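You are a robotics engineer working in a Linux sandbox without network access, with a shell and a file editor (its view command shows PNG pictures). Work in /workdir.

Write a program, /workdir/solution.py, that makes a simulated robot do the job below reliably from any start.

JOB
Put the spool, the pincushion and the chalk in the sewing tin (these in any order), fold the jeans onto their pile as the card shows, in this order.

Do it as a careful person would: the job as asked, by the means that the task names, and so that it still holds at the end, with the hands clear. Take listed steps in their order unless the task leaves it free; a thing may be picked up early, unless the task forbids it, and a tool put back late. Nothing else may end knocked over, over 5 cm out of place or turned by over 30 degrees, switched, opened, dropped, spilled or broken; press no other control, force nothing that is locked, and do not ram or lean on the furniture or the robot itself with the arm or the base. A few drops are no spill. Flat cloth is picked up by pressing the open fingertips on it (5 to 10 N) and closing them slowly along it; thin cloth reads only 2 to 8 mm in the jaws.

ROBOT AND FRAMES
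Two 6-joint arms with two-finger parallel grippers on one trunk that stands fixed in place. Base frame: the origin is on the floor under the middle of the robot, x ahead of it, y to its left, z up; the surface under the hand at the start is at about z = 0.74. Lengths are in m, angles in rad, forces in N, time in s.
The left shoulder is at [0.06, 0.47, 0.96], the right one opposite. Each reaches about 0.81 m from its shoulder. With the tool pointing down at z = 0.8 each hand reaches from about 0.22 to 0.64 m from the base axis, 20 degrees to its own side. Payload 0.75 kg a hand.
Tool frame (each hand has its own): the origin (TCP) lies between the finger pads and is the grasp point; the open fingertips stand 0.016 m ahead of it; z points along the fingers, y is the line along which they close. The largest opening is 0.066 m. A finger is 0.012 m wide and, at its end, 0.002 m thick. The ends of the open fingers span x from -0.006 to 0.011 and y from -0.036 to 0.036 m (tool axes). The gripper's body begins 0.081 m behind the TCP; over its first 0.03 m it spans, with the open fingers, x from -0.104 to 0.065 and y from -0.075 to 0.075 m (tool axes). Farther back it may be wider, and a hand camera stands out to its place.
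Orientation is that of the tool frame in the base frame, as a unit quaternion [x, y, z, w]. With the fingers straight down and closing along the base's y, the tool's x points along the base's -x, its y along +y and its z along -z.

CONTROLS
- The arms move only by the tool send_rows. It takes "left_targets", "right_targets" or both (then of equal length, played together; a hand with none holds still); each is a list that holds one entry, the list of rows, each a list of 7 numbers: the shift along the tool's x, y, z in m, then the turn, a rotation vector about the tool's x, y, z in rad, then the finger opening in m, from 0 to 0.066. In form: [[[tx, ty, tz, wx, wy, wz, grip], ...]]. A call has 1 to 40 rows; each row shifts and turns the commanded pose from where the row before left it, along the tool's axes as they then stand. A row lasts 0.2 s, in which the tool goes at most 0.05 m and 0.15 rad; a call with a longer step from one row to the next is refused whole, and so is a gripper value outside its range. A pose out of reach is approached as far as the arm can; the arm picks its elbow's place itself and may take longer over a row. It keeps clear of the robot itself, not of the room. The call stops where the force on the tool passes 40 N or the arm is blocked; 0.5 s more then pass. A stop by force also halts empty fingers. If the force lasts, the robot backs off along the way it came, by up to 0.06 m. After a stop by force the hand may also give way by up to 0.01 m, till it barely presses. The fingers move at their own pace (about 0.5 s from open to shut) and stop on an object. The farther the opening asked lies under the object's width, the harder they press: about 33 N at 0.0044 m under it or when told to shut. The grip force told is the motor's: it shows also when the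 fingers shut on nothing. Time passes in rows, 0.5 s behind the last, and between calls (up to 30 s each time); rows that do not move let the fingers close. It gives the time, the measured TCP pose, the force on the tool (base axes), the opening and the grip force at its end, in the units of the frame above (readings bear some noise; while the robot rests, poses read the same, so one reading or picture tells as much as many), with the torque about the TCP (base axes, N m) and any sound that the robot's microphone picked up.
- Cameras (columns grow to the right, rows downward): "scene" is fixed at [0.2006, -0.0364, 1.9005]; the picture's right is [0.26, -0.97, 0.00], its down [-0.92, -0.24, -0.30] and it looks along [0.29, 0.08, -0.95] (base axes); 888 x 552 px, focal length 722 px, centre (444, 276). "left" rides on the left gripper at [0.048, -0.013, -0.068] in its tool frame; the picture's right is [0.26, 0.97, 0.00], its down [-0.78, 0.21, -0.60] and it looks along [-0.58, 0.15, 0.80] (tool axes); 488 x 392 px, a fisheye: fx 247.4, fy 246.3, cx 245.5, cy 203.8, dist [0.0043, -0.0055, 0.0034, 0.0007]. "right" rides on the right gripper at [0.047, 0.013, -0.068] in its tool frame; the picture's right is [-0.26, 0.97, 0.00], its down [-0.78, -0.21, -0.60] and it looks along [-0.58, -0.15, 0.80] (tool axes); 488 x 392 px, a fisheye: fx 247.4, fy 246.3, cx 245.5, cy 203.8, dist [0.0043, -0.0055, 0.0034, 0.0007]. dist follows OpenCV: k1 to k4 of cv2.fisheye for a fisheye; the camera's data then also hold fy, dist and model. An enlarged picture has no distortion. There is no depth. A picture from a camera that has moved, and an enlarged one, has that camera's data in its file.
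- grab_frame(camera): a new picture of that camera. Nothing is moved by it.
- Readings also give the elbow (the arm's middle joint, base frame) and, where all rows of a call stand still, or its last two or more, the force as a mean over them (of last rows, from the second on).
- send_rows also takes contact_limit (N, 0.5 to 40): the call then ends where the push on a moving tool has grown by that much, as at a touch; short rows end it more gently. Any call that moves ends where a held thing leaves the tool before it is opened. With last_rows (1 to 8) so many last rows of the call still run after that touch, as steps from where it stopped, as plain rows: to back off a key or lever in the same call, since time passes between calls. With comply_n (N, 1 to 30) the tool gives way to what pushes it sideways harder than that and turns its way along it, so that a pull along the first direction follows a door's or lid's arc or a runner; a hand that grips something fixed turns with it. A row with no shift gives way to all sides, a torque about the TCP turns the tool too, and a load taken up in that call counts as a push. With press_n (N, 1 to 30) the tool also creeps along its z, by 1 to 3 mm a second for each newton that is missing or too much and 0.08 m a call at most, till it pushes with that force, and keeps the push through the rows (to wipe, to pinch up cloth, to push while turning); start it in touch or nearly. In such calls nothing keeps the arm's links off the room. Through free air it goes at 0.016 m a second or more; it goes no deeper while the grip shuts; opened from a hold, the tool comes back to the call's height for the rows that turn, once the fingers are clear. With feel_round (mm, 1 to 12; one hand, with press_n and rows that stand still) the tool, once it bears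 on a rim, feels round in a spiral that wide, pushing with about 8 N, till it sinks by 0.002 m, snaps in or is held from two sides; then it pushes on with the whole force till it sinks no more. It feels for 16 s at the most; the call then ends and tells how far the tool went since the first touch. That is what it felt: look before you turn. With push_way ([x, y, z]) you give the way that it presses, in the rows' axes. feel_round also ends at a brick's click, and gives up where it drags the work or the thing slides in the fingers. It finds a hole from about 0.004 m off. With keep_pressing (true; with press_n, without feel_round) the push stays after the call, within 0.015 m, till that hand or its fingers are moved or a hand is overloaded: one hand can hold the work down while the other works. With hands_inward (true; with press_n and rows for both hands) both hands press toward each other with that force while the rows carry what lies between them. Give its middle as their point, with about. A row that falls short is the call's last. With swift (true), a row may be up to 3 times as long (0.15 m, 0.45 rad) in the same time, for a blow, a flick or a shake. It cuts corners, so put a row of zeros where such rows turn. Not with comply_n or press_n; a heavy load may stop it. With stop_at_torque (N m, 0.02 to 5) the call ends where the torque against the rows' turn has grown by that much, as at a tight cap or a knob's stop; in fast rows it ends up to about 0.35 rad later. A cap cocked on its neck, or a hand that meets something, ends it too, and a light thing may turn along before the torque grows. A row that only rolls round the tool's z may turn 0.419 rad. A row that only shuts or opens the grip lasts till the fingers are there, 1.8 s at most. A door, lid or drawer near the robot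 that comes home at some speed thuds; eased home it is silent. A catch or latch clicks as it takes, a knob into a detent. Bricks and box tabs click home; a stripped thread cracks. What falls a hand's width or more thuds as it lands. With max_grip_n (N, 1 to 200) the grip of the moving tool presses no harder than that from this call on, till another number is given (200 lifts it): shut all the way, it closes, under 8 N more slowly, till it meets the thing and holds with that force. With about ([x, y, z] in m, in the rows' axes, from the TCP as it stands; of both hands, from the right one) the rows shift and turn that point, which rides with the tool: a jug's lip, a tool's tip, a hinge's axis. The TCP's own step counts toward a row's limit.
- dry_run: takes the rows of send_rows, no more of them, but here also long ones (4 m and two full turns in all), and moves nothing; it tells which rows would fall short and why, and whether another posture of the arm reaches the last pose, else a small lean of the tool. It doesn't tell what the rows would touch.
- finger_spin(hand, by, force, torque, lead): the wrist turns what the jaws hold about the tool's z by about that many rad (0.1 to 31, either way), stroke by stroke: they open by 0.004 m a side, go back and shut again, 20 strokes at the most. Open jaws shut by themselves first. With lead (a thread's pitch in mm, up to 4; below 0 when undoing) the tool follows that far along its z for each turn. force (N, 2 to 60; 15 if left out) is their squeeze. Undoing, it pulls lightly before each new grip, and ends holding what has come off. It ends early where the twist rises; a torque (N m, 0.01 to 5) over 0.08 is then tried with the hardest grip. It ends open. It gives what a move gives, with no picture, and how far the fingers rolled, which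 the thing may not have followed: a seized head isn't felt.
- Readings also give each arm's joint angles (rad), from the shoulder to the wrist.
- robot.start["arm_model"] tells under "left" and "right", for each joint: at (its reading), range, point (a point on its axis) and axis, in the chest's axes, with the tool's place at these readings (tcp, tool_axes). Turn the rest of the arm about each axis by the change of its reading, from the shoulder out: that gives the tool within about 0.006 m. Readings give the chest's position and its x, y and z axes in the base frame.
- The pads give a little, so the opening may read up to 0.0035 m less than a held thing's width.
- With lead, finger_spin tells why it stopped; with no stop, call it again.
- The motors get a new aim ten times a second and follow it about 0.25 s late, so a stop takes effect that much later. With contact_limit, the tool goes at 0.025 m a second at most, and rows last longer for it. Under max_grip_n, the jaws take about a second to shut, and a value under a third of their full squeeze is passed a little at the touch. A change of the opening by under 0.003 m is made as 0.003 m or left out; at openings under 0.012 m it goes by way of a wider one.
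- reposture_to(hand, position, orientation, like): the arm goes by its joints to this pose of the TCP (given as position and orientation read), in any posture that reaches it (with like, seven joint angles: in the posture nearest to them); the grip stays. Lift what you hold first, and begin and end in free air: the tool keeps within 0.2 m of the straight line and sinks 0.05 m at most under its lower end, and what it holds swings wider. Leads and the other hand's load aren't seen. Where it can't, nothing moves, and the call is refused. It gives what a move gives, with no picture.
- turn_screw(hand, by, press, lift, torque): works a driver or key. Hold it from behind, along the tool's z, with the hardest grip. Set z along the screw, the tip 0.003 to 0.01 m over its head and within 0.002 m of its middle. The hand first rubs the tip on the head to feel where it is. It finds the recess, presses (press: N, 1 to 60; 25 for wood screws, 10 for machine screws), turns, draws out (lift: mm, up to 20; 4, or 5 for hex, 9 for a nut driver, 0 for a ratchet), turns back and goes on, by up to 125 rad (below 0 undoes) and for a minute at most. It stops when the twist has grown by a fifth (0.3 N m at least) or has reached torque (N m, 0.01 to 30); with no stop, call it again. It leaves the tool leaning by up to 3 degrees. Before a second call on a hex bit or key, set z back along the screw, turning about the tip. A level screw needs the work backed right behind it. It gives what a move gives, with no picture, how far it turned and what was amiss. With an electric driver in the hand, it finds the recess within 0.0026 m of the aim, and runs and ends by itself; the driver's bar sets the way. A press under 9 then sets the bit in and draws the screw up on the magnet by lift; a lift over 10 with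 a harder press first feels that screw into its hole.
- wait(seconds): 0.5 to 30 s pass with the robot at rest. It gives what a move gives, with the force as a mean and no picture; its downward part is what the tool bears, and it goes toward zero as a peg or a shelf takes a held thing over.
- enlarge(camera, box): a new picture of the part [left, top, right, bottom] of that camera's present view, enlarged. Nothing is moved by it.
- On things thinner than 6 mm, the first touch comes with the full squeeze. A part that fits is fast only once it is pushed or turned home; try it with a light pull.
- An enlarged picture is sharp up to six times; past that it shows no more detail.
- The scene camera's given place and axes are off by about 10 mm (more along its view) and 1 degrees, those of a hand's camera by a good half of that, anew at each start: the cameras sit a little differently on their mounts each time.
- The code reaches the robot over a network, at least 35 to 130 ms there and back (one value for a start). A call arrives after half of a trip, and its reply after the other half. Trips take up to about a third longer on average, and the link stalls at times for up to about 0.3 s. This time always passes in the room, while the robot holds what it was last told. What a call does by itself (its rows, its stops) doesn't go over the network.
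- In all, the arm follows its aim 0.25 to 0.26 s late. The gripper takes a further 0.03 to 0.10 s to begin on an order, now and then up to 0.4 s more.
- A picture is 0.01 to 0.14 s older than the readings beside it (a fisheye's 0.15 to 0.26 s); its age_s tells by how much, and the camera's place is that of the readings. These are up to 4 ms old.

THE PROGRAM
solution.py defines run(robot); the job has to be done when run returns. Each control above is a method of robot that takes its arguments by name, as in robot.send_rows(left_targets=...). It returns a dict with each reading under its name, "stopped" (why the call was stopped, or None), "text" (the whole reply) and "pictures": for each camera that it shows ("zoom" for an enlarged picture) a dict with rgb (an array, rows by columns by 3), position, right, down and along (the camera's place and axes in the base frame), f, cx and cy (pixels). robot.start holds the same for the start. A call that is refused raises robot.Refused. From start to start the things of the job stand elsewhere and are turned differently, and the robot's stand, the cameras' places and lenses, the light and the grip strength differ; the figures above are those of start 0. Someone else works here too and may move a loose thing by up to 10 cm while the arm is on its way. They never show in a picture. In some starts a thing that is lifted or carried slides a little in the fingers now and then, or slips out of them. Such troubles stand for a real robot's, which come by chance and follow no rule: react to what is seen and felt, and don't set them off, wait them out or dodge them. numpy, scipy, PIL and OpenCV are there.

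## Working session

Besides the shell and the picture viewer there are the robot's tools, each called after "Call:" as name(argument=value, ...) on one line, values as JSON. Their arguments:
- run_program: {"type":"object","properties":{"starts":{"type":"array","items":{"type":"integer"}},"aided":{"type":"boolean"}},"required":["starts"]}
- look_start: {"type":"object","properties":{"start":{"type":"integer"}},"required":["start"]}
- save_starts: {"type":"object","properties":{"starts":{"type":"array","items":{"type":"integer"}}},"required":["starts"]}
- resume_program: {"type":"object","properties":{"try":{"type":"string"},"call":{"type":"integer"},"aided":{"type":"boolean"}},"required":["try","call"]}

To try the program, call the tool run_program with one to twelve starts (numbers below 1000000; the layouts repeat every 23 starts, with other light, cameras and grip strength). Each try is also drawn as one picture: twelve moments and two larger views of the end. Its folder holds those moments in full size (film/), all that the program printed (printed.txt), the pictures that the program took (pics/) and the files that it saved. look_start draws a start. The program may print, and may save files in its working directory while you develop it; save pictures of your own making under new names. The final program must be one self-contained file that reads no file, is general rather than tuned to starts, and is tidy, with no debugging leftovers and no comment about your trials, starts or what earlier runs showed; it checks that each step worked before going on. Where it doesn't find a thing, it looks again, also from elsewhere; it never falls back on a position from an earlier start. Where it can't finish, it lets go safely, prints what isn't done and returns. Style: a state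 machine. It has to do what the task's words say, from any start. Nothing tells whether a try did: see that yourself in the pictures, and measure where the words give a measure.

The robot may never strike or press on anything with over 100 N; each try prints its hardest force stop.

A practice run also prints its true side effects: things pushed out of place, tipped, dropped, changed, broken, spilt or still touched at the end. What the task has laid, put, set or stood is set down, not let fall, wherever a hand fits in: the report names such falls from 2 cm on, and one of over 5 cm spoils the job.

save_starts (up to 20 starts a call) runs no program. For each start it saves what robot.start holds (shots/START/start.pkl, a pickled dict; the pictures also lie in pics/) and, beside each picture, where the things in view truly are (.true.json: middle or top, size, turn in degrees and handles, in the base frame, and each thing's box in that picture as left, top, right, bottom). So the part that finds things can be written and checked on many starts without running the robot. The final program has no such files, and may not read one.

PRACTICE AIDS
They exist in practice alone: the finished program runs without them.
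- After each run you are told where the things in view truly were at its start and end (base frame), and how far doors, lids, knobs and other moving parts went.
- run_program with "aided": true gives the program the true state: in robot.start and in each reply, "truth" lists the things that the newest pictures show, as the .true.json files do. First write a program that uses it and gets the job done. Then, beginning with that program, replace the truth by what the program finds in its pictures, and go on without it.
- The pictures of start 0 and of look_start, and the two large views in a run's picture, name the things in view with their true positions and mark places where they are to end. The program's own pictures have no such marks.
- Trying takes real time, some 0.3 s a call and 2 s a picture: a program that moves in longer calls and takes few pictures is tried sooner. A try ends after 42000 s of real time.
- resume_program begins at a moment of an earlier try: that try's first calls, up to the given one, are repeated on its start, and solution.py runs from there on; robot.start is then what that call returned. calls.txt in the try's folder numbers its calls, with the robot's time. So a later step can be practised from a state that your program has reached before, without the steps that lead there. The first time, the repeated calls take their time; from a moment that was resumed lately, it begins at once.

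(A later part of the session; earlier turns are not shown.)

Call:
run_program(starts=[200,201,202,203,204,205,206,207,208,209,210,211])

```text
start 200: the program ran to its end; ended at 260 s after 192 calls; force stops 0; side effects: none; picture: runs/022_start200/film.png
truly, at the start (base frame, m): spool middle [0.599, 0.433, 0.76], turned -69.0 degrees; sewing tin top [0.43, 0.47, 0.744], turned -90.0 degrees; pincushion middle [0.594, -0.344, 0.757], turned 110.0 degrees; chalk middle [0.65, 0.502, 0.75], turned -148.0 degrees; blue jeans middle [0.498, 0.049, 0.744], its own corners (two of the hem, then the upper outer ends) [[0.301, -0.265, 0.749], [0.677, -0.275, 0.749], [0.634, 0.37, 0.748], [0.383, 0.376, 0.751]], the middle of its top edge [0.507, 0.374, 0.742], 100% lying open; sewing tin middle [0.43, 0.47, 0.757], turned -90.0 degrees
truly, at the end (base frame, m): spool middle [0.491, 0.472, 0.764], turned -66.0 degrees; sewing tin top [0.431, 0.476, 0.744], turned -92.0 degrees; pincushion middle [0.385, 0.474, 0.761], turned 137.0 degrees; chalk middle [0.447, 0.471, 0.754], turned 179.0 degrees; blue jeans middle [0.41, -0.411, 0.806], its own corners (two of the hem, then the upper outer ends) [[0.367, -0.465, 0.819], [0.344, -0.487, 0.805], [0.524, -0.409, 0.82], [0.51, -0.414, 0.83]], the middle of its top edge [0.496, -0.298, 0.813], 23% lying open; folded jeans middle [0.405, -0.405, 0.779], turned -78.0 degrees; folded jeans middle [0.394, -0.402, 0.753], turned -81.0 degrees; sewing tin middle [0.431, 0.476, 0.757], turned -92.0 degrees
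Done: the things are in the tin, the jeans within 4 mm of the pile.

start 201: the program ran to its end; ended at 197 s after 161 calls; force stops 0; side effects: none; picture: runs/022_start201/film.png
truly, at the start (base frame, m): spool middle [0.57, 0.444, 0.76], turned 84.0 degrees; sewing tin top [0.38, 0.42, 0.744], turned -90.0 degrees; pincushion middle [0.658, -0.428, 0.757], turned -5.0 degrees; chalk middle [0.571, 0.372, 0.75], turned -139.0 degrees; blue jeans middle [0.444, 0.011, 0.744], its own corners (two of the hem, then the upper outer ends) [[0.264, -0.313, 0.749], [0.639, -0.304, 0.749], [0.564, 0.338, 0.748], [0.313, 0.332, 0.751]], the middle of its top edge [0.437, 0.336, 0.742], 100% lying open; sewing tin middle [0.38, 0.42, 0.757], turned -90.0 degrees; folding card middle [0.75, 0.041, 0.873], turned -84.0 degrees
truly, at the end (base frame, m): spool middle [0.44, 0.42, 0.764], turned 84.0 degrees; pincushion middle [0.334, 0.42, 0.761], turned 77.0 degrees; chalk middle [0.394, 0.421, 0.754], turned 179.0 degrees; blue jeans middle [0.326, 0.037, 0.75], its own corners (two of the hem, then the upper outer ends) [[0.239, -0.029, 0.765], [0.22, -0.021, 0.747], [0.311, 0.318, 0.763], [0.291, 0.307, 0.748]], the middle of its top edge [0.413, 0.321, 0.745], 42% lying open; folded jeans middle [0.405, -0.49, 0.779], turned -86.0 degrees; sewing tin middle [0.38, 0.422, 0.757], turned -91.0 degrees; folded jeans middle [0.396, -0.48, 0.753], turned -89.0 degrees
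Stopped: the jeans do not lie as they were folded. Not done: jeans.

start 202: the program ran to its end; ended at 256 s after 189 calls; force stops 0; side effects: none; picture: runs/022_start202/film.png
truly, at the start (base frame, m): spool middle [0.613, 0.401, 0.76], turned 99.0 degrees; sewing tin top [0.43, 0.37, 0.744], turned -90.0 degrees; pincushion middle [0.723, -0.34, 0.757], turned -164.0 degrees; chalk middle [0.603, 0.325, 0.75], turned 178.0 degrees; blue jeans middle [0.434, -0.06, 0.744], its own corners (two of the hem, then the upper outer ends) [[0.249, -0.381, 0.749], [0.624, -0.378, 0.749], [0.558, 0.266, 0.748], [0.307, 0.263, 0.751]], the middle of its top edge [0.431, 0.265, 0.742], 100% lying open; sewing tin middle [0.43, 0.37, 0.757], turned -90.0 degrees
truly, at the end (base frame, m): spool middle [0.488, 0.375, 0.764], turned 105.0 degrees; sewing tin top [0.43, 0.377, 0.744], turned -91.0 degrees; pincushion middle [0.389, 0.375, 0.761], turned -92.0 degrees; chalk middle [0.445, 0.377, 0.754], turned 179.0 degrees; blue jeans middle [0.399, -0.532, 0.806], its own corners (two of the hem, then the upper outer ends) [[0.335, -0.544, 0.82], [0.298, -0.554, 0.811], [0.505, -0.591, 0.821], [0.491, -0.58, 0.834]], the middle of its top edge [0.535, -0.478, 0.808], 24% lying open; folded jeans middle [0.401, -0.532, 0.779], turned -106.0 degrees; sewing tin middle [0.43, 0.377, 0.757], turned -91.0 degrees; folded jeans middle [0.399, -0.528, 0.753], turned -108.0 degrees
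Done: the things are in the tin, the jeans within 2 mm of the pile.

start 203: the program ran to its end; ended at 296 s after 225 calls; force stops 0; side effects: none; picture: runs/022_start203/film.png
truly, at the start (base frame, m): spool middle [0.59, 0.405, 0.76], turned -88.0 degrees; sewing tin top [0.43, 0.47, 0.744], turned -90.0 degrees; pincushion middle [0.625, -0.382, 0.757], turned -45.0 degrees; chalk middle [0.549, 0.575, 0.75], turned 96.0 degrees; blue jeans middle [0.442, 0.051, 0.744], its own corners (two of the hem, then the upper outer ends) [[0.268, -0.276, 0.749], [0.643, -0.26, 0.749], [0.556, 0.38, 0.748], [0.305, 0.369, 0.751]], the middle of its top edge [0.429, 0.376, 0.742], 100% lying open; folded jeans middle [0.407, -0.451, 0.779], turned -96.0 degrees; folded jeans middle [0.404, -0.446, 0.753], turned -99.0 degrees; sewing tin middle [0.43, 0.47, 0.757], turned -90.0 degrees
truly, at the end (base frame, m): spool middle [0.445, 0.463, 0.764], turned -79.0 degrees; sewing tin top [0.435, 0.469, 0.744], turned -89.0 degrees; pincushion middle [0.386, 0.464, 0.761], turned 48.0 degrees; chalk middle [0.49, 0.461, 0.754], turned 8.0 degrees; blue jeans middle [0.41, -0.446, 0.809], its own corners (two of the hem, then the upper outer ends) [[0.344, -0.483, 0.825], [0.327, -0.48, 0.8], [0.518, -0.485, 0.81], [0.515, -0.482, 0.843]], the middle of its top edge [0.534, -0.375, 0.807], 21% lying open; folded jeans middle [0.407, -0.451, 0.779], turned -96.0 degrees; folded jeans middle [0.404, -0.446, 0.753], turned -99.0 degrees; sewing tin middle [0.435, 0.469, 0.757], turned -89.0 degrees
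Done: the things are in the tin, the jeans within 4 mm of the pile.

start 204: the program ran to its end; ended at 249 s after 187 calls; force stops 0; side effects: none; picture: runs/022_start204/film.png
truly, at the start (base frame, m): spool middle [0.65, 0.4, 0.76], turned -61.0 degrees; sewing tin top [0.43, 0.37, 0.744], turned -90.0 degrees; pincushion middle [0.662, -0.43, 0.757], turned 62.0 degrees; chalk middle [0.573, 0.491, 0.75], turned -94.0 degrees; blue jeans middle [0.452, -0.028, 0.744], its own corners (two of the hem, then the upper outer ends) [[0.269, -0.35, 0.749], [0.644, -0.345, 0.749], [0.575, 0.298, 0.748], [0.324, 0.294, 0.751]], the middle of its top edge [0.448, 0.297, 0.742], 100% lying open; folded jeans middle [0.423, -0.502, 0.779], turned -78.0 degrees; folded jeans middle [0.413, -0.499, 0.753], turned -81.0 degrees; sewing tin middle [0.43, 0.37, 0.757], turned -90.0 degrees
truly, at the end (base frame, m): spool middle [0.439, 0.369, 0.764], turned -54.0 degrees; sewing tin top [0.43, 0.37, 0.744], turned -90.0 degrees; pincushion middle [0.384, 0.369, 0.761], turned 150.0 degrees; chalk middle [0.483, 0.369, 0.754], turned 180.0 degrees; blue jeans middle [0.421, -0.506, 0.806], its own corners (two of the hem, then the upper outer ends) [[0.368, -0.565, 0.818], [0.344, -0.58, 0.811], [0.542, -0.51, 0.82], [0.528, -0.507, 0.83]], the middle of its top edge [0.522, -0.395, 0.807], 24% lying open; folded jeans middle [0.423, -0.502, 0.779], turned -78.0 degrees; folded jeans middle [0.413, -0.499, 0.753], turned -81.0 degrees; sewing tin middle [0.43, 0.37, 0.757], turned -90.0 degrees
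Done: the things are in the tin, the jeans within 3 mm of the pile.

start 205: the program ran to its end; ended at 255 s after 187 calls; force stops 0; side effects: none; picture: runs/022_start205/film.png
truly, at the start (base frame, m): spool middle [0.577, 0.436, 0.76], turned 135.0 degrees; sewing tin top [0.43, 0.47, 0.744], turned -90.0 degrees; pincushion middle [0.653, -0.475, 0.757], turned -27.0 degrees; chalk middle [0.728, 0.518, 0.75], turned 100.0 degrees; blue jeans middle [0.446, 0.044, 0.744], its own corners (two of the hem, then the upper outer ends) [[0.243, -0.266, 0.749], [0.618, -0.284, 0.749], [0.589, 0.362, 0.748], [0.338, 0.374, 0.751]], the middle of its top edge [0.462, 0.369, 0.742], 100% lying open; sewing tin middle [0.43, 0.47, 0.757], turned -90.0 degrees; folded jeans middle [0.381, -0.401, 0.779], turned -95.0 degrees; folded jeans middle [0.378, -0.395, 0.753], turned -98.0 degrees
truly, at the end (base frame, m): spool middle [0.493, 0.471, 0.764], turned 138.0 degrees; sewing tin top [0.43, 0.47, 0.744], turned -90.0 degrees; pincushion middle [0.392, 0.469, 0.761], turned 74.0 degrees; chalk middle [0.458, 0.469, 0.754], turned 92.0 degrees; blue jeans middle [0.387, -0.411, 0.806], its own corners (two of the hem, then the upper outer ends) [[0.328, -0.456, 0.818], [0.306, -0.465, 0.812], [0.5, -0.446, 0.822], [0.483, -0.444, 0.831]], the middle of its top edge [0.506, -0.331, 0.81], 24% lying open; folded jeans middle [0.381, -0.401, 0.779], turned -95.0 degrees; folded jeans middle [0.378, -0.395, 0.753], turned -98.0 degrees; sewing tin middle [0.43, 0.47, 0.757], turned -90.0 degrees
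Done: the things are in the tin, the jeans within 4 mm of the pile.

start 206: the program ran to its end; ended at 274 s after 205 calls; force stops 0; side effects: none; picture: runs/022_start206/film.png
truly, at the start (base frame, m): spool middle [0.641, 0.384, 0.76], turned -30.0 degrees; sewing tin top [0.43, 0.37, 0.744], turned -90.0 degrees; pincushion middle [0.738, -0.461, 0.757], turned -136.0 degrees; chalk middle [0.646, 0.476, 0.75], turned -114.0 degrees; blue jeans middle [0.443, -0.046, 0.744], its own corners (two of the hem, then the upper outer ends) [[0.242, -0.358, 0.749], [0.617, -0.373, 0.749], [0.583, 0.273, 0.748], [0.332, 0.283, 0.751]], the middle of its top edge [0.456, 0.279, 0.742], 100% lying open; sewing tin middle [0.43, 0.37, 0.757], turned -90.0 degrees
truly, at the end (base frame, m): spool middle [0.441, 0.37, 0.764], turned -25.0 degrees; sewing tin top [0.43, 0.37, 0.744], turned -90.0 degrees; pincushion middle [0.389, 0.368, 0.761], turned -63.0 degrees; chalk middle [0.487, 0.369, 0.754], turned 180.0 degrees; blue jeans middle [0.444, -0.534, 0.806], its own corners (two of the hem, then the upper outer ends) [[0.427, -0.622, 0.819], [0.402, -0.632, 0.805], [0.554, -0.511, 0.823], [0.539, -0.518, 0.831]], the middle of its top edge [0.51, -0.408, 0.815], 24% lying open; folded jeans middle [0.437, -0.531, 0.779], turned -63.0 degrees; sewing tin middle [0.43, 0.37, 0.757], turned -90.0 degrees; folded jeans middle [0.427, -0.53, 0.753], turned -66.0 degrees
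Done: the things are in the tin, the jeans within 2 mm of the pile.

start 207: the program ran to its end; ended at 272 s after 207 calls; force stops 0; side effects: none; picture: runs/022_start207/film.png
truly, at the start (base frame, m): spool middle [0.655, 0.392, 0.76], turned 26.0 degrees; sewing tin top [0.43, 0.42, 0.744], turned -90.0 degrees; pincushion middle [0.732, -0.372, 0.757], turned -79.0 degrees; chalk middle [0.565, 0.421, 0.75], turned -58.0 degrees; blue jeans middle [0.47, -0.003, 0.744], its own corners (two of the hem, then the upper outer ends) [[0.282, -0.323, 0.749], [0.658, -0.323, 0.749], [0.597, 0.321, 0.748], [0.346, 0.321, 0.751]], the middle of its top edge [0.47, 0.322, 0.742], 100% lying open; sewing tin middle [0.43, 0.42, 0.757], turned -90.0 degrees
truly, at the end (base frame, m): spool middle [0.435, 0.424, 0.764], turned 33.0 degrees; sewing tin top [0.429, 0.425, 0.744], turned -90.0 degrees; pincushion middle [0.377, 0.425, 0.761], turned -10.0 degrees; chalk middle [0.482, 0.422, 0.754], turned 0.0 degrees; blue jeans middle [0.406, -0.48, 0.806], its own corners (two of the hem, then the upper outer ends) [[0.331, -0.513, 0.816], [0.313, -0.519, 0.81], [0.519, -0.526, 0.82], [0.506, -0.514, 0.834]], the middle of its top edge [0.533, -0.408, 0.805], 24% lying open; folded jeans middle [0.407, -0.48, 0.779], turned -98.0 degrees; folded jeans middle [0.404, -0.476, 0.753], turned -100.0 degrees; sewing tin middle [0.429, 0.425, 0.757], turned -90.0 degrees
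Done: the things are in the tin, the jeans within 1 mm of the pile.

start 208: the program ran to its end; ended at 266 s after 189 calls; force stops 0; side effects: none; picture: runs/022_start208/film.png
truly, at the start (base frame, m): spool middle [0.608, 0.542, 0.76], turned -22.0 degrees; sewing tin top [0.38, 0.42, 0.744], turned -90.0 degrees; pincushion middle [0.679, -0.387, 0.757], turned -131.0 degrees; chalk middle [0.628, 0.327, 0.75], turned -100.0 degrees; blue jeans middle [0.4, 0.003, 0.744], its own corners (two of the hem, then the upper outer ends) [[0.234, -0.328, 0.749], [0.609, -0.303, 0.749], [0.506, 0.335, 0.748], [0.255, 0.318, 0.751]], the middle of its top edge [0.379, 0.327, 0.742], 100% lying open; folded jeans middle [0.418, -0.477, 0.779], turned -108.0 degrees; folded jeans middle [0.416, -0.472, 0.753], turned -111.0 degrees; sewing tin middle [0.38, 0.42, 0.757], turned -90.0 degrees
truly, at the end (base frame, m): spool middle [0.442, 0.418, 0.764], turned -29.0 degrees; sewing tin top [0.38, 0.42, 0.744], turned -90.0 degrees; pincushion middle [0.328, 0.419, 0.761], turned -44.0 degrees; chalk middle [0.391, 0.419, 0.754], turned 0.0 degrees; blue jeans middle [0.414, -0.491, 0.806], its own corners (two of the hem, then the upper outer ends) [[0.336, -0.538, 0.817], [0.312, -0.536, 0.806], [0.512, -0.542, 0.819], [0.495, -0.548, 0.827]], the middle of its top edge [0.546, -0.447, 0.819], 24% lying open; folded jeans middle [0.418, -0.477, 0.779], turned -108.0 degrees; sewing tin middle [0.38, 0.42, 0.757], turned -90.0 degrees; folded jeans middle [0.416, -0.472, 0.753], turned -111.0 degrees
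Done: the things are in the tin, the jeans within 2 mm of the pile.

start 209: the program ran to its end; ended at 263 s after 193 calls; force stops 0; side effects: none; picture: runs/022_start209/film.png
truly, at the start (base frame, m): spool middle [0.599, 0.504, 0.76], turned -101.0 degrees; sewing tin top [0.38, 0.42, 0.744], turned -90.0 degrees; pincushion middle [0.686, -0.435, 0.757], turned -50.0 degrees; chalk middle [0.707, 0.311, 0.75], turned -4.0 degrees; blue jeans middle [0.42, -0.003, 0.744], its own corners (two of the hem, then the upper outer ends) [[0.232, -0.323, 0.749], [0.608, -0.323, 0.749], [0.547, 0.321, 0.748], [0.296, 0.321, 0.751]], the middle of its top edge [0.42, 0.322, 0.742], 100% lying open; sewing tin middle [0.38, 0.42, 0.757], turned -90.0 degrees; folded jeans middle [0.383, -0.462, 0.779], turned -88.0 degrees; folded jeans middle [0.377, -0.453, 0.753], turned -91.0 degrees
truly, at the end (base frame, m): spool middle [0.442, 0.421, 0.764], turned -103.0 degrees; sewing tin top [0.38, 0.42, 0.744], turned -90.0 degrees; pincushion middle [0.334, 0.422, 0.761], turned 41.0 degrees; chalk middle [0.4, 0.419, 0.754], turned 0.0 degrees; blue jeans middle [0.382, -0.467, 0.806], its own corners (two of the hem, then the upper outer ends) [[0.336, -0.499, 0.818], [0.296, -0.528, 0.81], [0.501, -0.486, 0.819], [0.482, -0.493, 0.828]], the middle of its top edge [0.496, -0.377, 0.814], 23% lying open; folded jeans middle [0.383, -0.462, 0.779], turned -88.0 degrees; sewing tin middle [0.38, 0.42, 0.757], turned -90.0 degrees; folded jeans middle [0.377, -0.453, 0.753], turned -91.0 degrees
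Done: the things are in the tin, the jeans within 2 mm of the pile.

start 210: the program ran to its end; ended at 270 s after 199 calls; force stops 0; side effects: none; picture: runs/022_start210/film.png
truly, at the start (base frame, m): spool middle [0.697, 0.389, 0.76], turned -179.0 degrees; sewing tin top [0.43, 0.42, 0.744], turned -90.0 degrees; pincushion middle [0.632, -0.401, 0.757], turned -120.0 degrees; chalk middle [0.608, 0.535, 0.75], turned 17.0 degrees; blue jeans middle [0.47, -0.003, 0.744], its own corners (two of the hem, then the upper outer ends) [[0.282, -0.323, 0.749], [0.658, -0.323, 0.749], [0.597, 0.321, 0.748], [0.346, 0.321, 0.751]], the middle of its top edge [0.47, 0.322, 0.742], 100% lying open; sewing tin middle [0.43, 0.42, 0.757], turned -90.0 degrees
truly, at the end (base frame, m): spool middle [0.439, 0.42, 0.764], turned -171.0 degrees; sewing tin top [0.431, 0.421, 0.744], turned -90.0 degrees; pincushion middle [0.392, 0.42, 0.761], turned -30.0 degrees; chalk middle [0.484, 0.419, 0.754], turned -1.0 degrees; blue jeans middle [0.417, -0.449, 0.805], its own corners (two of the hem, then the upper outer ends) [[0.367, -0.515, 0.814], [0.346, -0.536, 0.8], [0.531, -0.462, 0.821], [0.517, -0.455, 0.833]], the middle of its top edge [0.518, -0.345, 0.806], 24% lying open; folded jeans middle [0.412, -0.443, 0.779], turned -82.0 degrees; folded jeans middle [0.401, -0.437, 0.753], turned -84.0 degrees; sewing tin middle [0.431, 0.421, 0.757], turned -90.0 degrees
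Done: the things are in the tin, the jeans within 2 mm of the pile.

start 211: the program ran to its end; ended at 255 s after 191 calls; force stops 0; side effects: none; picture: runs/022_start211/film.png
truly, at the start (base frame, m): spool middle [0.655, 0.477, 0.76], turned 40.0 degrees; sewing tin top [0.43, 0.37, 0.744], turned -90.0 degrees; pincushion middle [0.642, -0.464, 0.757], turned 20.0 degrees; chalk middle [0.622, 0.295, 0.75], turned -97.0 degrees; blue jeans middle [0.469, -0.036, 0.744], its own corners (two of the hem, then the upper outer ends) [[0.271, -0.349, 0.749], [0.646, -0.362, 0.749], [0.603, 0.284, 0.747], [0.356, 0.292, 0.751]], the middle of its top edge [0.48, 0.289, 0.742], 100% lying open; sewing tin middle [0.43, 0.37, 0.757], turned -90.0 degrees
truly, at the end (base frame, m): spool middle [0.455, 0.375, 0.764], turned 41.0 degrees; sewing tin top [0.433, 0.375, 0.744], turned -88.0 degrees; pincushion middle [0.393, 0.372, 0.761], turned 98.0 degrees; chalk middle [0.494, 0.375, 0.754], turned -89.0 degrees; blue jeans middle [0.438, -0.513, 0.806], its own corners (two of the hem, then the upper outer ends) [[0.363, -0.572, 0.82], [0.341, -0.558, 0.811], [0.533, -0.565, 0.82], [0.526, -0.555, 0.834]], the middle of its top edge [0.563, -0.45, 0.807], 24% lying open; folded jeans middle [0.436, -0.511, 0.779], turned -101.0 degrees; folded jeans middle [0.433, -0.508, 0.753], turned -104.0 degrees; sewing tin middle [0.433, 0.375, 0.757], turned -88.0 degrees
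Done: the things are in the tin, the jeans within 4 mm of the pile.
```

View /workdir/runs/022_start201/film.png

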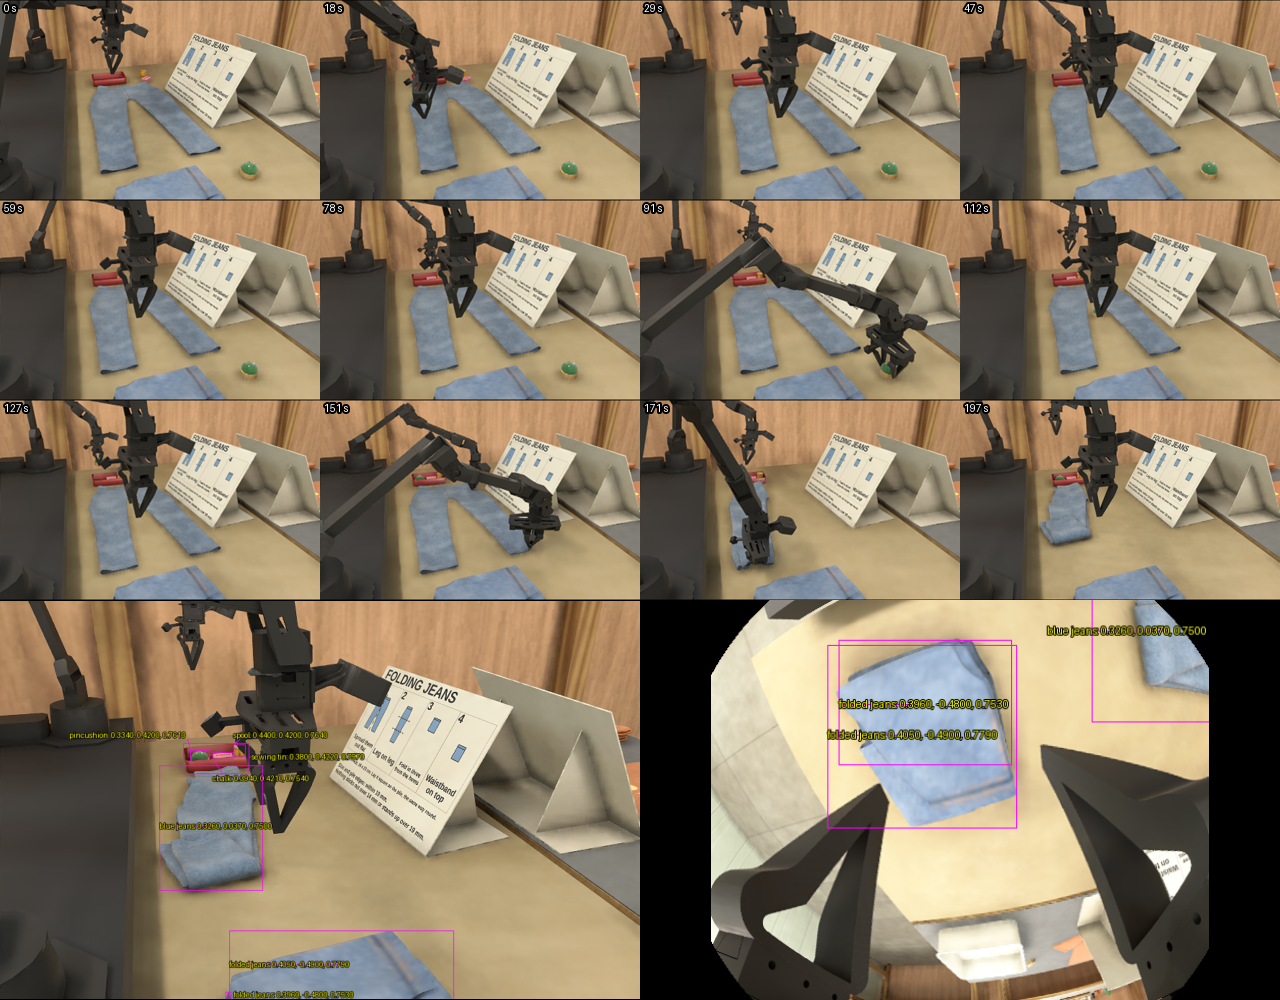

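View /workdir/runs/022_start203/film.png

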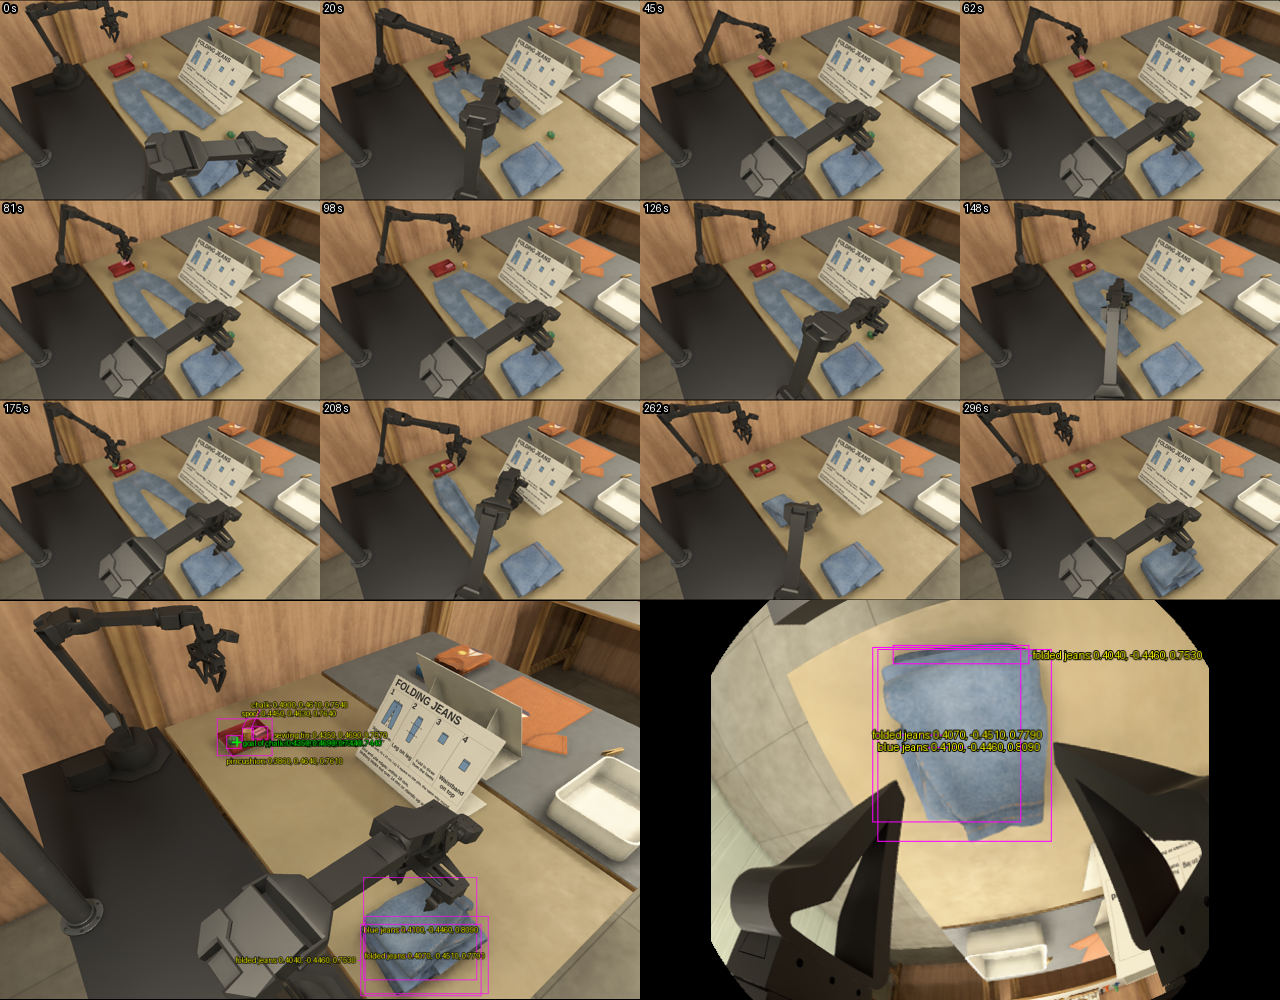

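```bash
cd /workdir; ls runs/022_start201/pics | grep png | tail -22 | tr '\n' ' '; tail -48 runs/022_start201/calls.txt | tr '\n' ';'; echo; ls runs/022_start203/pics | grep png | tail -50 | tr '\n' ' '; tail -115 runs/022_start203/calls.txt | tr '\n' ';'
```

```text
120_left.png 129_left.png 131_left.png 133_left.png 134_right.png 137_left.png 138_right.png 144_left.png 145_right.png 151_left.png 152_right.png 154_right.png 155_left.png 157_right.png 158_left.png 165_left.png 172_right.png 173_left.png 183_right.png 184_left.png 186_right.png 187_left.png 114 142.9 s send_rows;115 142.9 s grab_frame;116 143.0 s grab_frame;117 147.1 s send_rows;118 148.4 s send_rows;119 150.8 s send_rows;120 153.0 s send_rows;121 153.1 s grab_frame;122 153.2 s grab_frame;123 155.0 s send_rows;124 156.2 s send_rows;125 158.0 s send_rows;126 161.6 s send_rows;127 161.7 s grab_frame;128 161.8 s grab_frame;129 163.6 s send_rows;130 163.6 s grab_frame;131 163.7 s grab_frame;132 164.9 s send_rows;133 165.0 s grab_frame;134 165.1 s grab_frame;135 166.9 s send_rows;136 168.2 s send_rows;137 170.6 s send_rows;138 171.8 s send_rows;139 172.8 s send_rows;140 172.8 s grab_frame;141 174.1 s send_rows;142 176.0 s send_rows;143 176.8 s send_rows;144 178.6 s send_rows;145 180.6 s send_rows;146 180.6 s grab_frame;147 180.7 s grab_frame;148 183.0 s send_rows;149 184.4 s send_rows;150 186.8 s send_rows;151 187.9 s send_rows;152 189.1 s send_rows;153 189.9 s send_rows;154 191.6 s send_rows;155 193.2 s send_rows;156 193.3 s grab_frame;157 193.3 s grab_frame;158 194.6 s send_rows;159 194.6 s grab_frame;160 194.7 s grab_frame;161 197.3 s send_rows;
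024_right.png 027_left.png 028_right.png 030_left.png 031_right.png 035_left.png 037_left.png 040_left.png 053_left.png 055_left.png 068_left.png 079_left.png 095_left.png 097_left.png 101_left.png 111_left.png 121_left.png 123_left.png 127_right.png 149_left.png 158_left.png 160_left.png 170_left.png 173_left.png 175_left.png 176_right.png 178_left.png 179_right.png 185_left.png 186_right.png 192_left.png 193_right.png 195_right.png 196_left.png 202_left.png 209_right.png 210_left.png 217_right.png 224_left.png 225_right.png 227_left.png 228_right.png 231_right.png 233_right.png 235_right.png 237_right.png 252_right.png 255_right.png 257_right.png 259_right.png 111 131.9 s send_rows;112 132.9 s send_rows;113 135.2 s send_rows;114 140.4 s send_rows;115 141.4 s send_rows;116 142.4 s send_rows;117 143.4 s send_rows;118 144.6 s send_rows;119 147.2 s send_rows;120 148.4 s send_rows;121 150.0 s send_rows;122 153.6 s send_rows;123 156.4 s send_rows;124 157.6 s send_rows;125 157.7 s grab_frame;126 158.7 s send_rows;127 159.7 s send_rows;128 160.7 s send_rows;129 161.9 s send_rows;130 162.9 s send_rows;131 165.5 s send_rows;132 170.5 s send_rows;133 170.6 s grab_frame;134 172.3 s send_rows;135 172.4 s grab_frame;136 173.7 s send_rows;137 174.7 s send_rows;138 175.8 s send_rows;139 176.8 s send_rows;140 179.4 s send_rows;141 180.4 s send_rows;142 182.0 s send_rows;143 183.4 s send_rows;144 183.5 s grab_frame;145 184.7 s send_rows;146 184.8 s grab_frame;147 187.4 s send_rows;148 187.4 s grab_frame;149 187.6 s grab_frame;150 189.2 s send_rows;151 189.2 s grab_frame;152 189.3 s grab_frame;153 193.1 s send_rows;154 194.5 s send_rows;155 196.9 s send_rows;156 199.1 s send_rows;157 199.2 s grab_frame;158 199.3 s grab_frame;159 201.3 s send_rows;160 202.1 s send_rows;161 203.9 s send_rows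;162 207.9 s send_rows;163 208.0 s grab_frame;164 208.1 s grab_frame;165 209.9 s send_rows;166 209.9 s grab_frame;167 210.0 s grab_frame;168 211.8 s send_rows;169 213.2 s send_rows;170 215.6 s send_rows;171 216.6 s send_rows;172 218.0 s send_rows;173 218.1 s grab_frame;174 219.3 s send_rows;175 221.6 s send_rows;176 222.4 s send_rows;177 224.2 s send_rows;178 226.2 s send_rows;179 226.3 s grab_frame;180 226.3 s grab_frame;181 228.4 s send_rows;182 229.8 s send_rows;183 232.7 s send_rows;184 233.8 s send_rows;185 235.7 s send_rows;186 235.7 s grab_frame;187 238.4 s send_rows;188 239.7 s send_rows;189 241.5 s send_rows;190 243.7 s send_rows;191 245.9 s send_rows;192 246.0 s grab_frame;193 246.1 s grab_frame;194 247.7 s send_rows;195 247.8 s grab_frame;196 247.9 s grab_frame;197 250.4 s send_rows;198 253.0 s send_rows;199 253.1 s grab_frame;200 254.7 s send_rows;201 254.8 s grab_frame;202 256.6 s send_rows;203 256.6 s grab_frame;204 258.4 s send_rows;205 258.5 s grab_frame;206 261.6 s send_rows;207 263.1 s send_rows;208 266.1 s send_rows;209 269.1 s send_rows;210 272.7 s send_rows;211 275.9 s send_rows;212 277.2 s send_rows;213 279.2 s send_rows;214 282.6 s send_rows;215 285.6 s send_rows;216 287.2 s send_rows;217 288.6 s send_rows;218 288.6 s grab_frame;219 290.4 s send_rows;220 290.5 s grab_frame;221 292.3 s send_rows;222 292.6 s grab_frame;223 294.4 s send_rows;224 294.4 s grab_frame;225 296.1 s send_rows;
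```

```bash
cd /workdir && ls runs/022_start201 runs/022_start201/pics | head -150 && wc -l dev/*.py solution.py
```

```text
runs/022_start201:
calls.txt
film
film.png
pics
printed.txt
solution.py

runs/022_start201/pics:
000_left.json
000_left.png
000_right.json
000_right.png
000_scene.json
000_scene.png
003_left.json
003_left.png
004_right.json
004_right.png
007_left.json
007_left.png
008_right.json
008_right.png
010_left.json
010_left.png
011_right.json
011_right.png
013_left.json
013_left.png
014_right.json
014_right.png
017_left.json
017_left.png
018_right.json
018_right.png
020_left.json
020_left.png
021_right.json
021_right.png
023_left.json
023_left.png
024_right.json
024_right.png
027_left.json
027_left.png
028_right.json
028_right.png
030_left.json
030_left.png
032_right.json
032_right.png
036_left.json
036_left.png
038_left.json
038_left.png
042_left.json
042_left.png
050_left.json
050_left.png
060_left.json
060_left.png
062_left.json
062_left.png
066_left.json
066_left.png
072_left.json
072_left.png
082_left.json
082_left.png
084_left.json
084_left.png
088_right.json
088_right.png
111_left.json
111_left.png
120_left.json
120_left.png
129_left.json
129_left.png
131_left.json
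131_left.png
133_left.json
133_left.png
134_right.json
134_right.png
137_left.json
137_left.png
138_right.json
138_right.png
144_left.json
144_left.png
145_right.json
145_right.png
151_left.json
151_left.png
152_right.json
152_right.png
154_right.json
154_right.png
155_left.json
155_left.png
157_right.json
157_right.png
158_left.json
158_left.png
165_left.json
165_left.png
172_right.json
172_right.png
173_left.json
173_left.png
183_right.json
183_right.png
184_left.json
184_left.png
186_right.json
186_right.png
187_left.json
187_left.png
    73 dev/core0.py
    78 dev/dbg.py
    25 dev/e1.py
    21 dev/e2.py
    26 dev/e2b.py
    42 dev/e3.py
    60 dev/e4.py
    19 dev/e5.py
   125 dev/e6.py
    89 dev/e7.py
   488 dev/p1_base.py
   149 dev/p2_motion.py
   198 dev/p3_cloth.py
   183 dev/p4_things.py
   122 dev/p5_grasp.py
   639 dev/p6_job.py
    53 dev/vis0.py
  1728 solution.py
  4118 total
```

```bash
cd /workdir && cat dev/p5*.py
```

```text
# ---------------------------------------------------------------- handling the small things

SQUEEZE = 12
CARRYING = TABLE + 0.08
# Points of the open hand that come near the table, in the tool frame: fingers, camera and body.
HAND_POINTS = np.array([(x, y * side, z) for side in (-1, 1) for x, y, z in (
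    (0.002, 0.036, 0.016), (0.002, 0.044, -0.005), (0.002, 0.052, -0.025),
    (0.06, 0.02, -0.06), (0.065, 0.075, -0.081))])


def distance_to(outline, point):
    """How far a point lies outside an outline; below zero inside it."""
    return -cv2.pointPolygonTest(np.float32(outline), (float(point[0]), float(point[1])), True)


def rectangle(frame, half):
    return frame.out(np.array([(-1, -1), (1, -1), (1, 1), (-1, 1)]) * half)


def crowding(tip, axes, obstacles):
    """By how much the open hand lacks room among the obstacles, each (outline, top)."""
    points = tip + (HAND_POINTS - TIP) @ axes.T
    return max([0.012 - distance_to(outline, point) for outline, top in obstacles
                for point in points if point[2] < top + 0.004] + [0.0])


def staging(arm, point, z=TABLE + 0.15):
    """A place between the shoulder and the point, from which the hand goes out to it past the card."""
    point = np.asarray(point)[:2]
    return at_height(point - direction(arm.outward(point)) * max(0.0, point[0] - 0.53), z)


class Grasp:
    """A hold on a small thing with level jaws, leaned along the camera's heading as the reach needs.

    The jaws stand square to a thing's sides, unless they can only get at it askew.
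    """

    def __init__(self, arm, thing, obstacles, least_lean=0):
        self.arm, self.side, self.thing = arm, arm.side, thing
        outward = arm.outward(thing.place)
        if thing.shape.is_round:
            stances = [(twist, 0) for twist in range(-90, 91, 10)]
        else:
            stances = [(wrap(thing.frame.yaw + square + skew - outward), skew)
                       for square in range(0, 360, 90) for skew in range(-30, 31, 15)]
        choices = []
        for twist, skew in stances:
            yaw = outward + twist
            span = thing.width_along(yaw + 90)
            lean = next((lean for lean in range(least_lean, 46, 2) if self.feasible(yaw, lean)), None)
            if lean is not None and abs(twist) < 100 and span < 0.056:
                cost = lean + 0.15 * abs(twist) + 2 * abs(skew) + 1000 * span
                choices.append((cost + 3000 * crowding(*self.pose(yaw, lean), obstacles), yaw, lean, skew))
        if not choices:
            raise Failed(f"the {thing.name} is out of the {arm.side} arm's reach")
        _, self.yaw, self.lean, skew = min(choices)
        if FORCE_SKEW and not thing.shape.is_round: _, self.yaw, self.lean, skew = min(c for c in choices if abs(c[3]) == FORCE_SKEW)  #D
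        self.tip, self.axes = self.pose(self.yaw, self.lean)
        self.width = thing.width_along(self.yaw - skew + 90) / np.cos(np.radians(skew))
        self.length = thing.width_along(self.yaw)
        self.in_hand = None

    def feasible(self, yaw, lean):
        """Whether the arm reaches this pose with some way to spare; at the greatest lean, with none."""
        tip, axes = self.pose(yaw, lean)
        spare = np.interp(lean, (36, 44), (0.012, 0.0))
        return self.arm.reaches(tip + spare * at_height(direction(self.arm.outward(tip)), 0.8), axes)

    def pose(self, yaw, lean):
        """The hand's pose with its fingertips just off the ground and its pads on the thing."""
        thing = self.thing
        clearance = 0.004 if thing.ground < TABLE + 0.005 else 0.006
        ahead = (thing.shape.grip_height - clearance) * np.tan(np.radians(lean))
        tip = at_height(thing.place + ahead * direction(yaw), thing.ground + clearance)
        return tip, pointing_down(yaw, lean, yaw)

    def hover(self, height):
        return self.tip + at_height(-0.03 * direction(self.yaw), height), self.axes

    def tip_for(self, place, ground, yaw):
        """Where the fingertips are while the held thing rests at this place."""
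        ahead = (self.tip[:2] - self.thing.place) @ direction(self.yaw)
        return at_height(place + ahead * direction(yaw), ground + self.tip[2] - self.thing.ground)

    def thing_at(self, place, yaw):
        return self.thing.carried(Frame(self.thing.place, self.yaw), Frame(place, yaw))

    def close(self, body):
        """Shut the fingers gently and note how the thing sits in them; tell whether it is there."""
        body.grip(self.side, 0.0, max_grip_n=SQUEEZE)
        self.tip, self.axes = body.pose(self.side)
        points = np.c_[self.thing.outline(), self.thing.shape.points[:, 2] + self.thing.ground]
        middle = points.mean(0)
        self.in_hand = (middle + 1.25 * (points - middle) - self.tip) @ self.axes
        return self.holds(body)

    def look(self, body):
        """The hand's picture without the held thing."""
        view = body.look(self.side)
        tip, axes = body.pose(self.side)
        view.hide(tip + self.in_hand @ axes.T)
        return view

    def holds(self, body):
        return abs(body.width(self.side) - self.width) < 0.011


def lean_needed(arm, place):
    """How far the fingers must lean outward to touch the table at this place."""
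    yaw = arm.outward(place)
    tip = at_height(place + 0.015 * direction(yaw), TABLE + 0.01)
    return next((lean for lean in range(0, 46, 2) if arm.reaches(tip, pointing_down(yaw, lean, yaw))), 46)


def free_stretch(tin, inside):
    """The near and the far end, along the tin's frame, of the longest stretch that is still free."""
    spans = sorted((x.min(), x.max()) for x in (tin.into(thing.outline())[:, 0] for thing in inside))
    ends = np.r_[-TIN_INSIDE[0], np.ravel(spans), TIN_INSIDE[0]].reshape(-1, 2)
    return max(ends, key=lambda stretch: stretch[1] - stretch[0])
```

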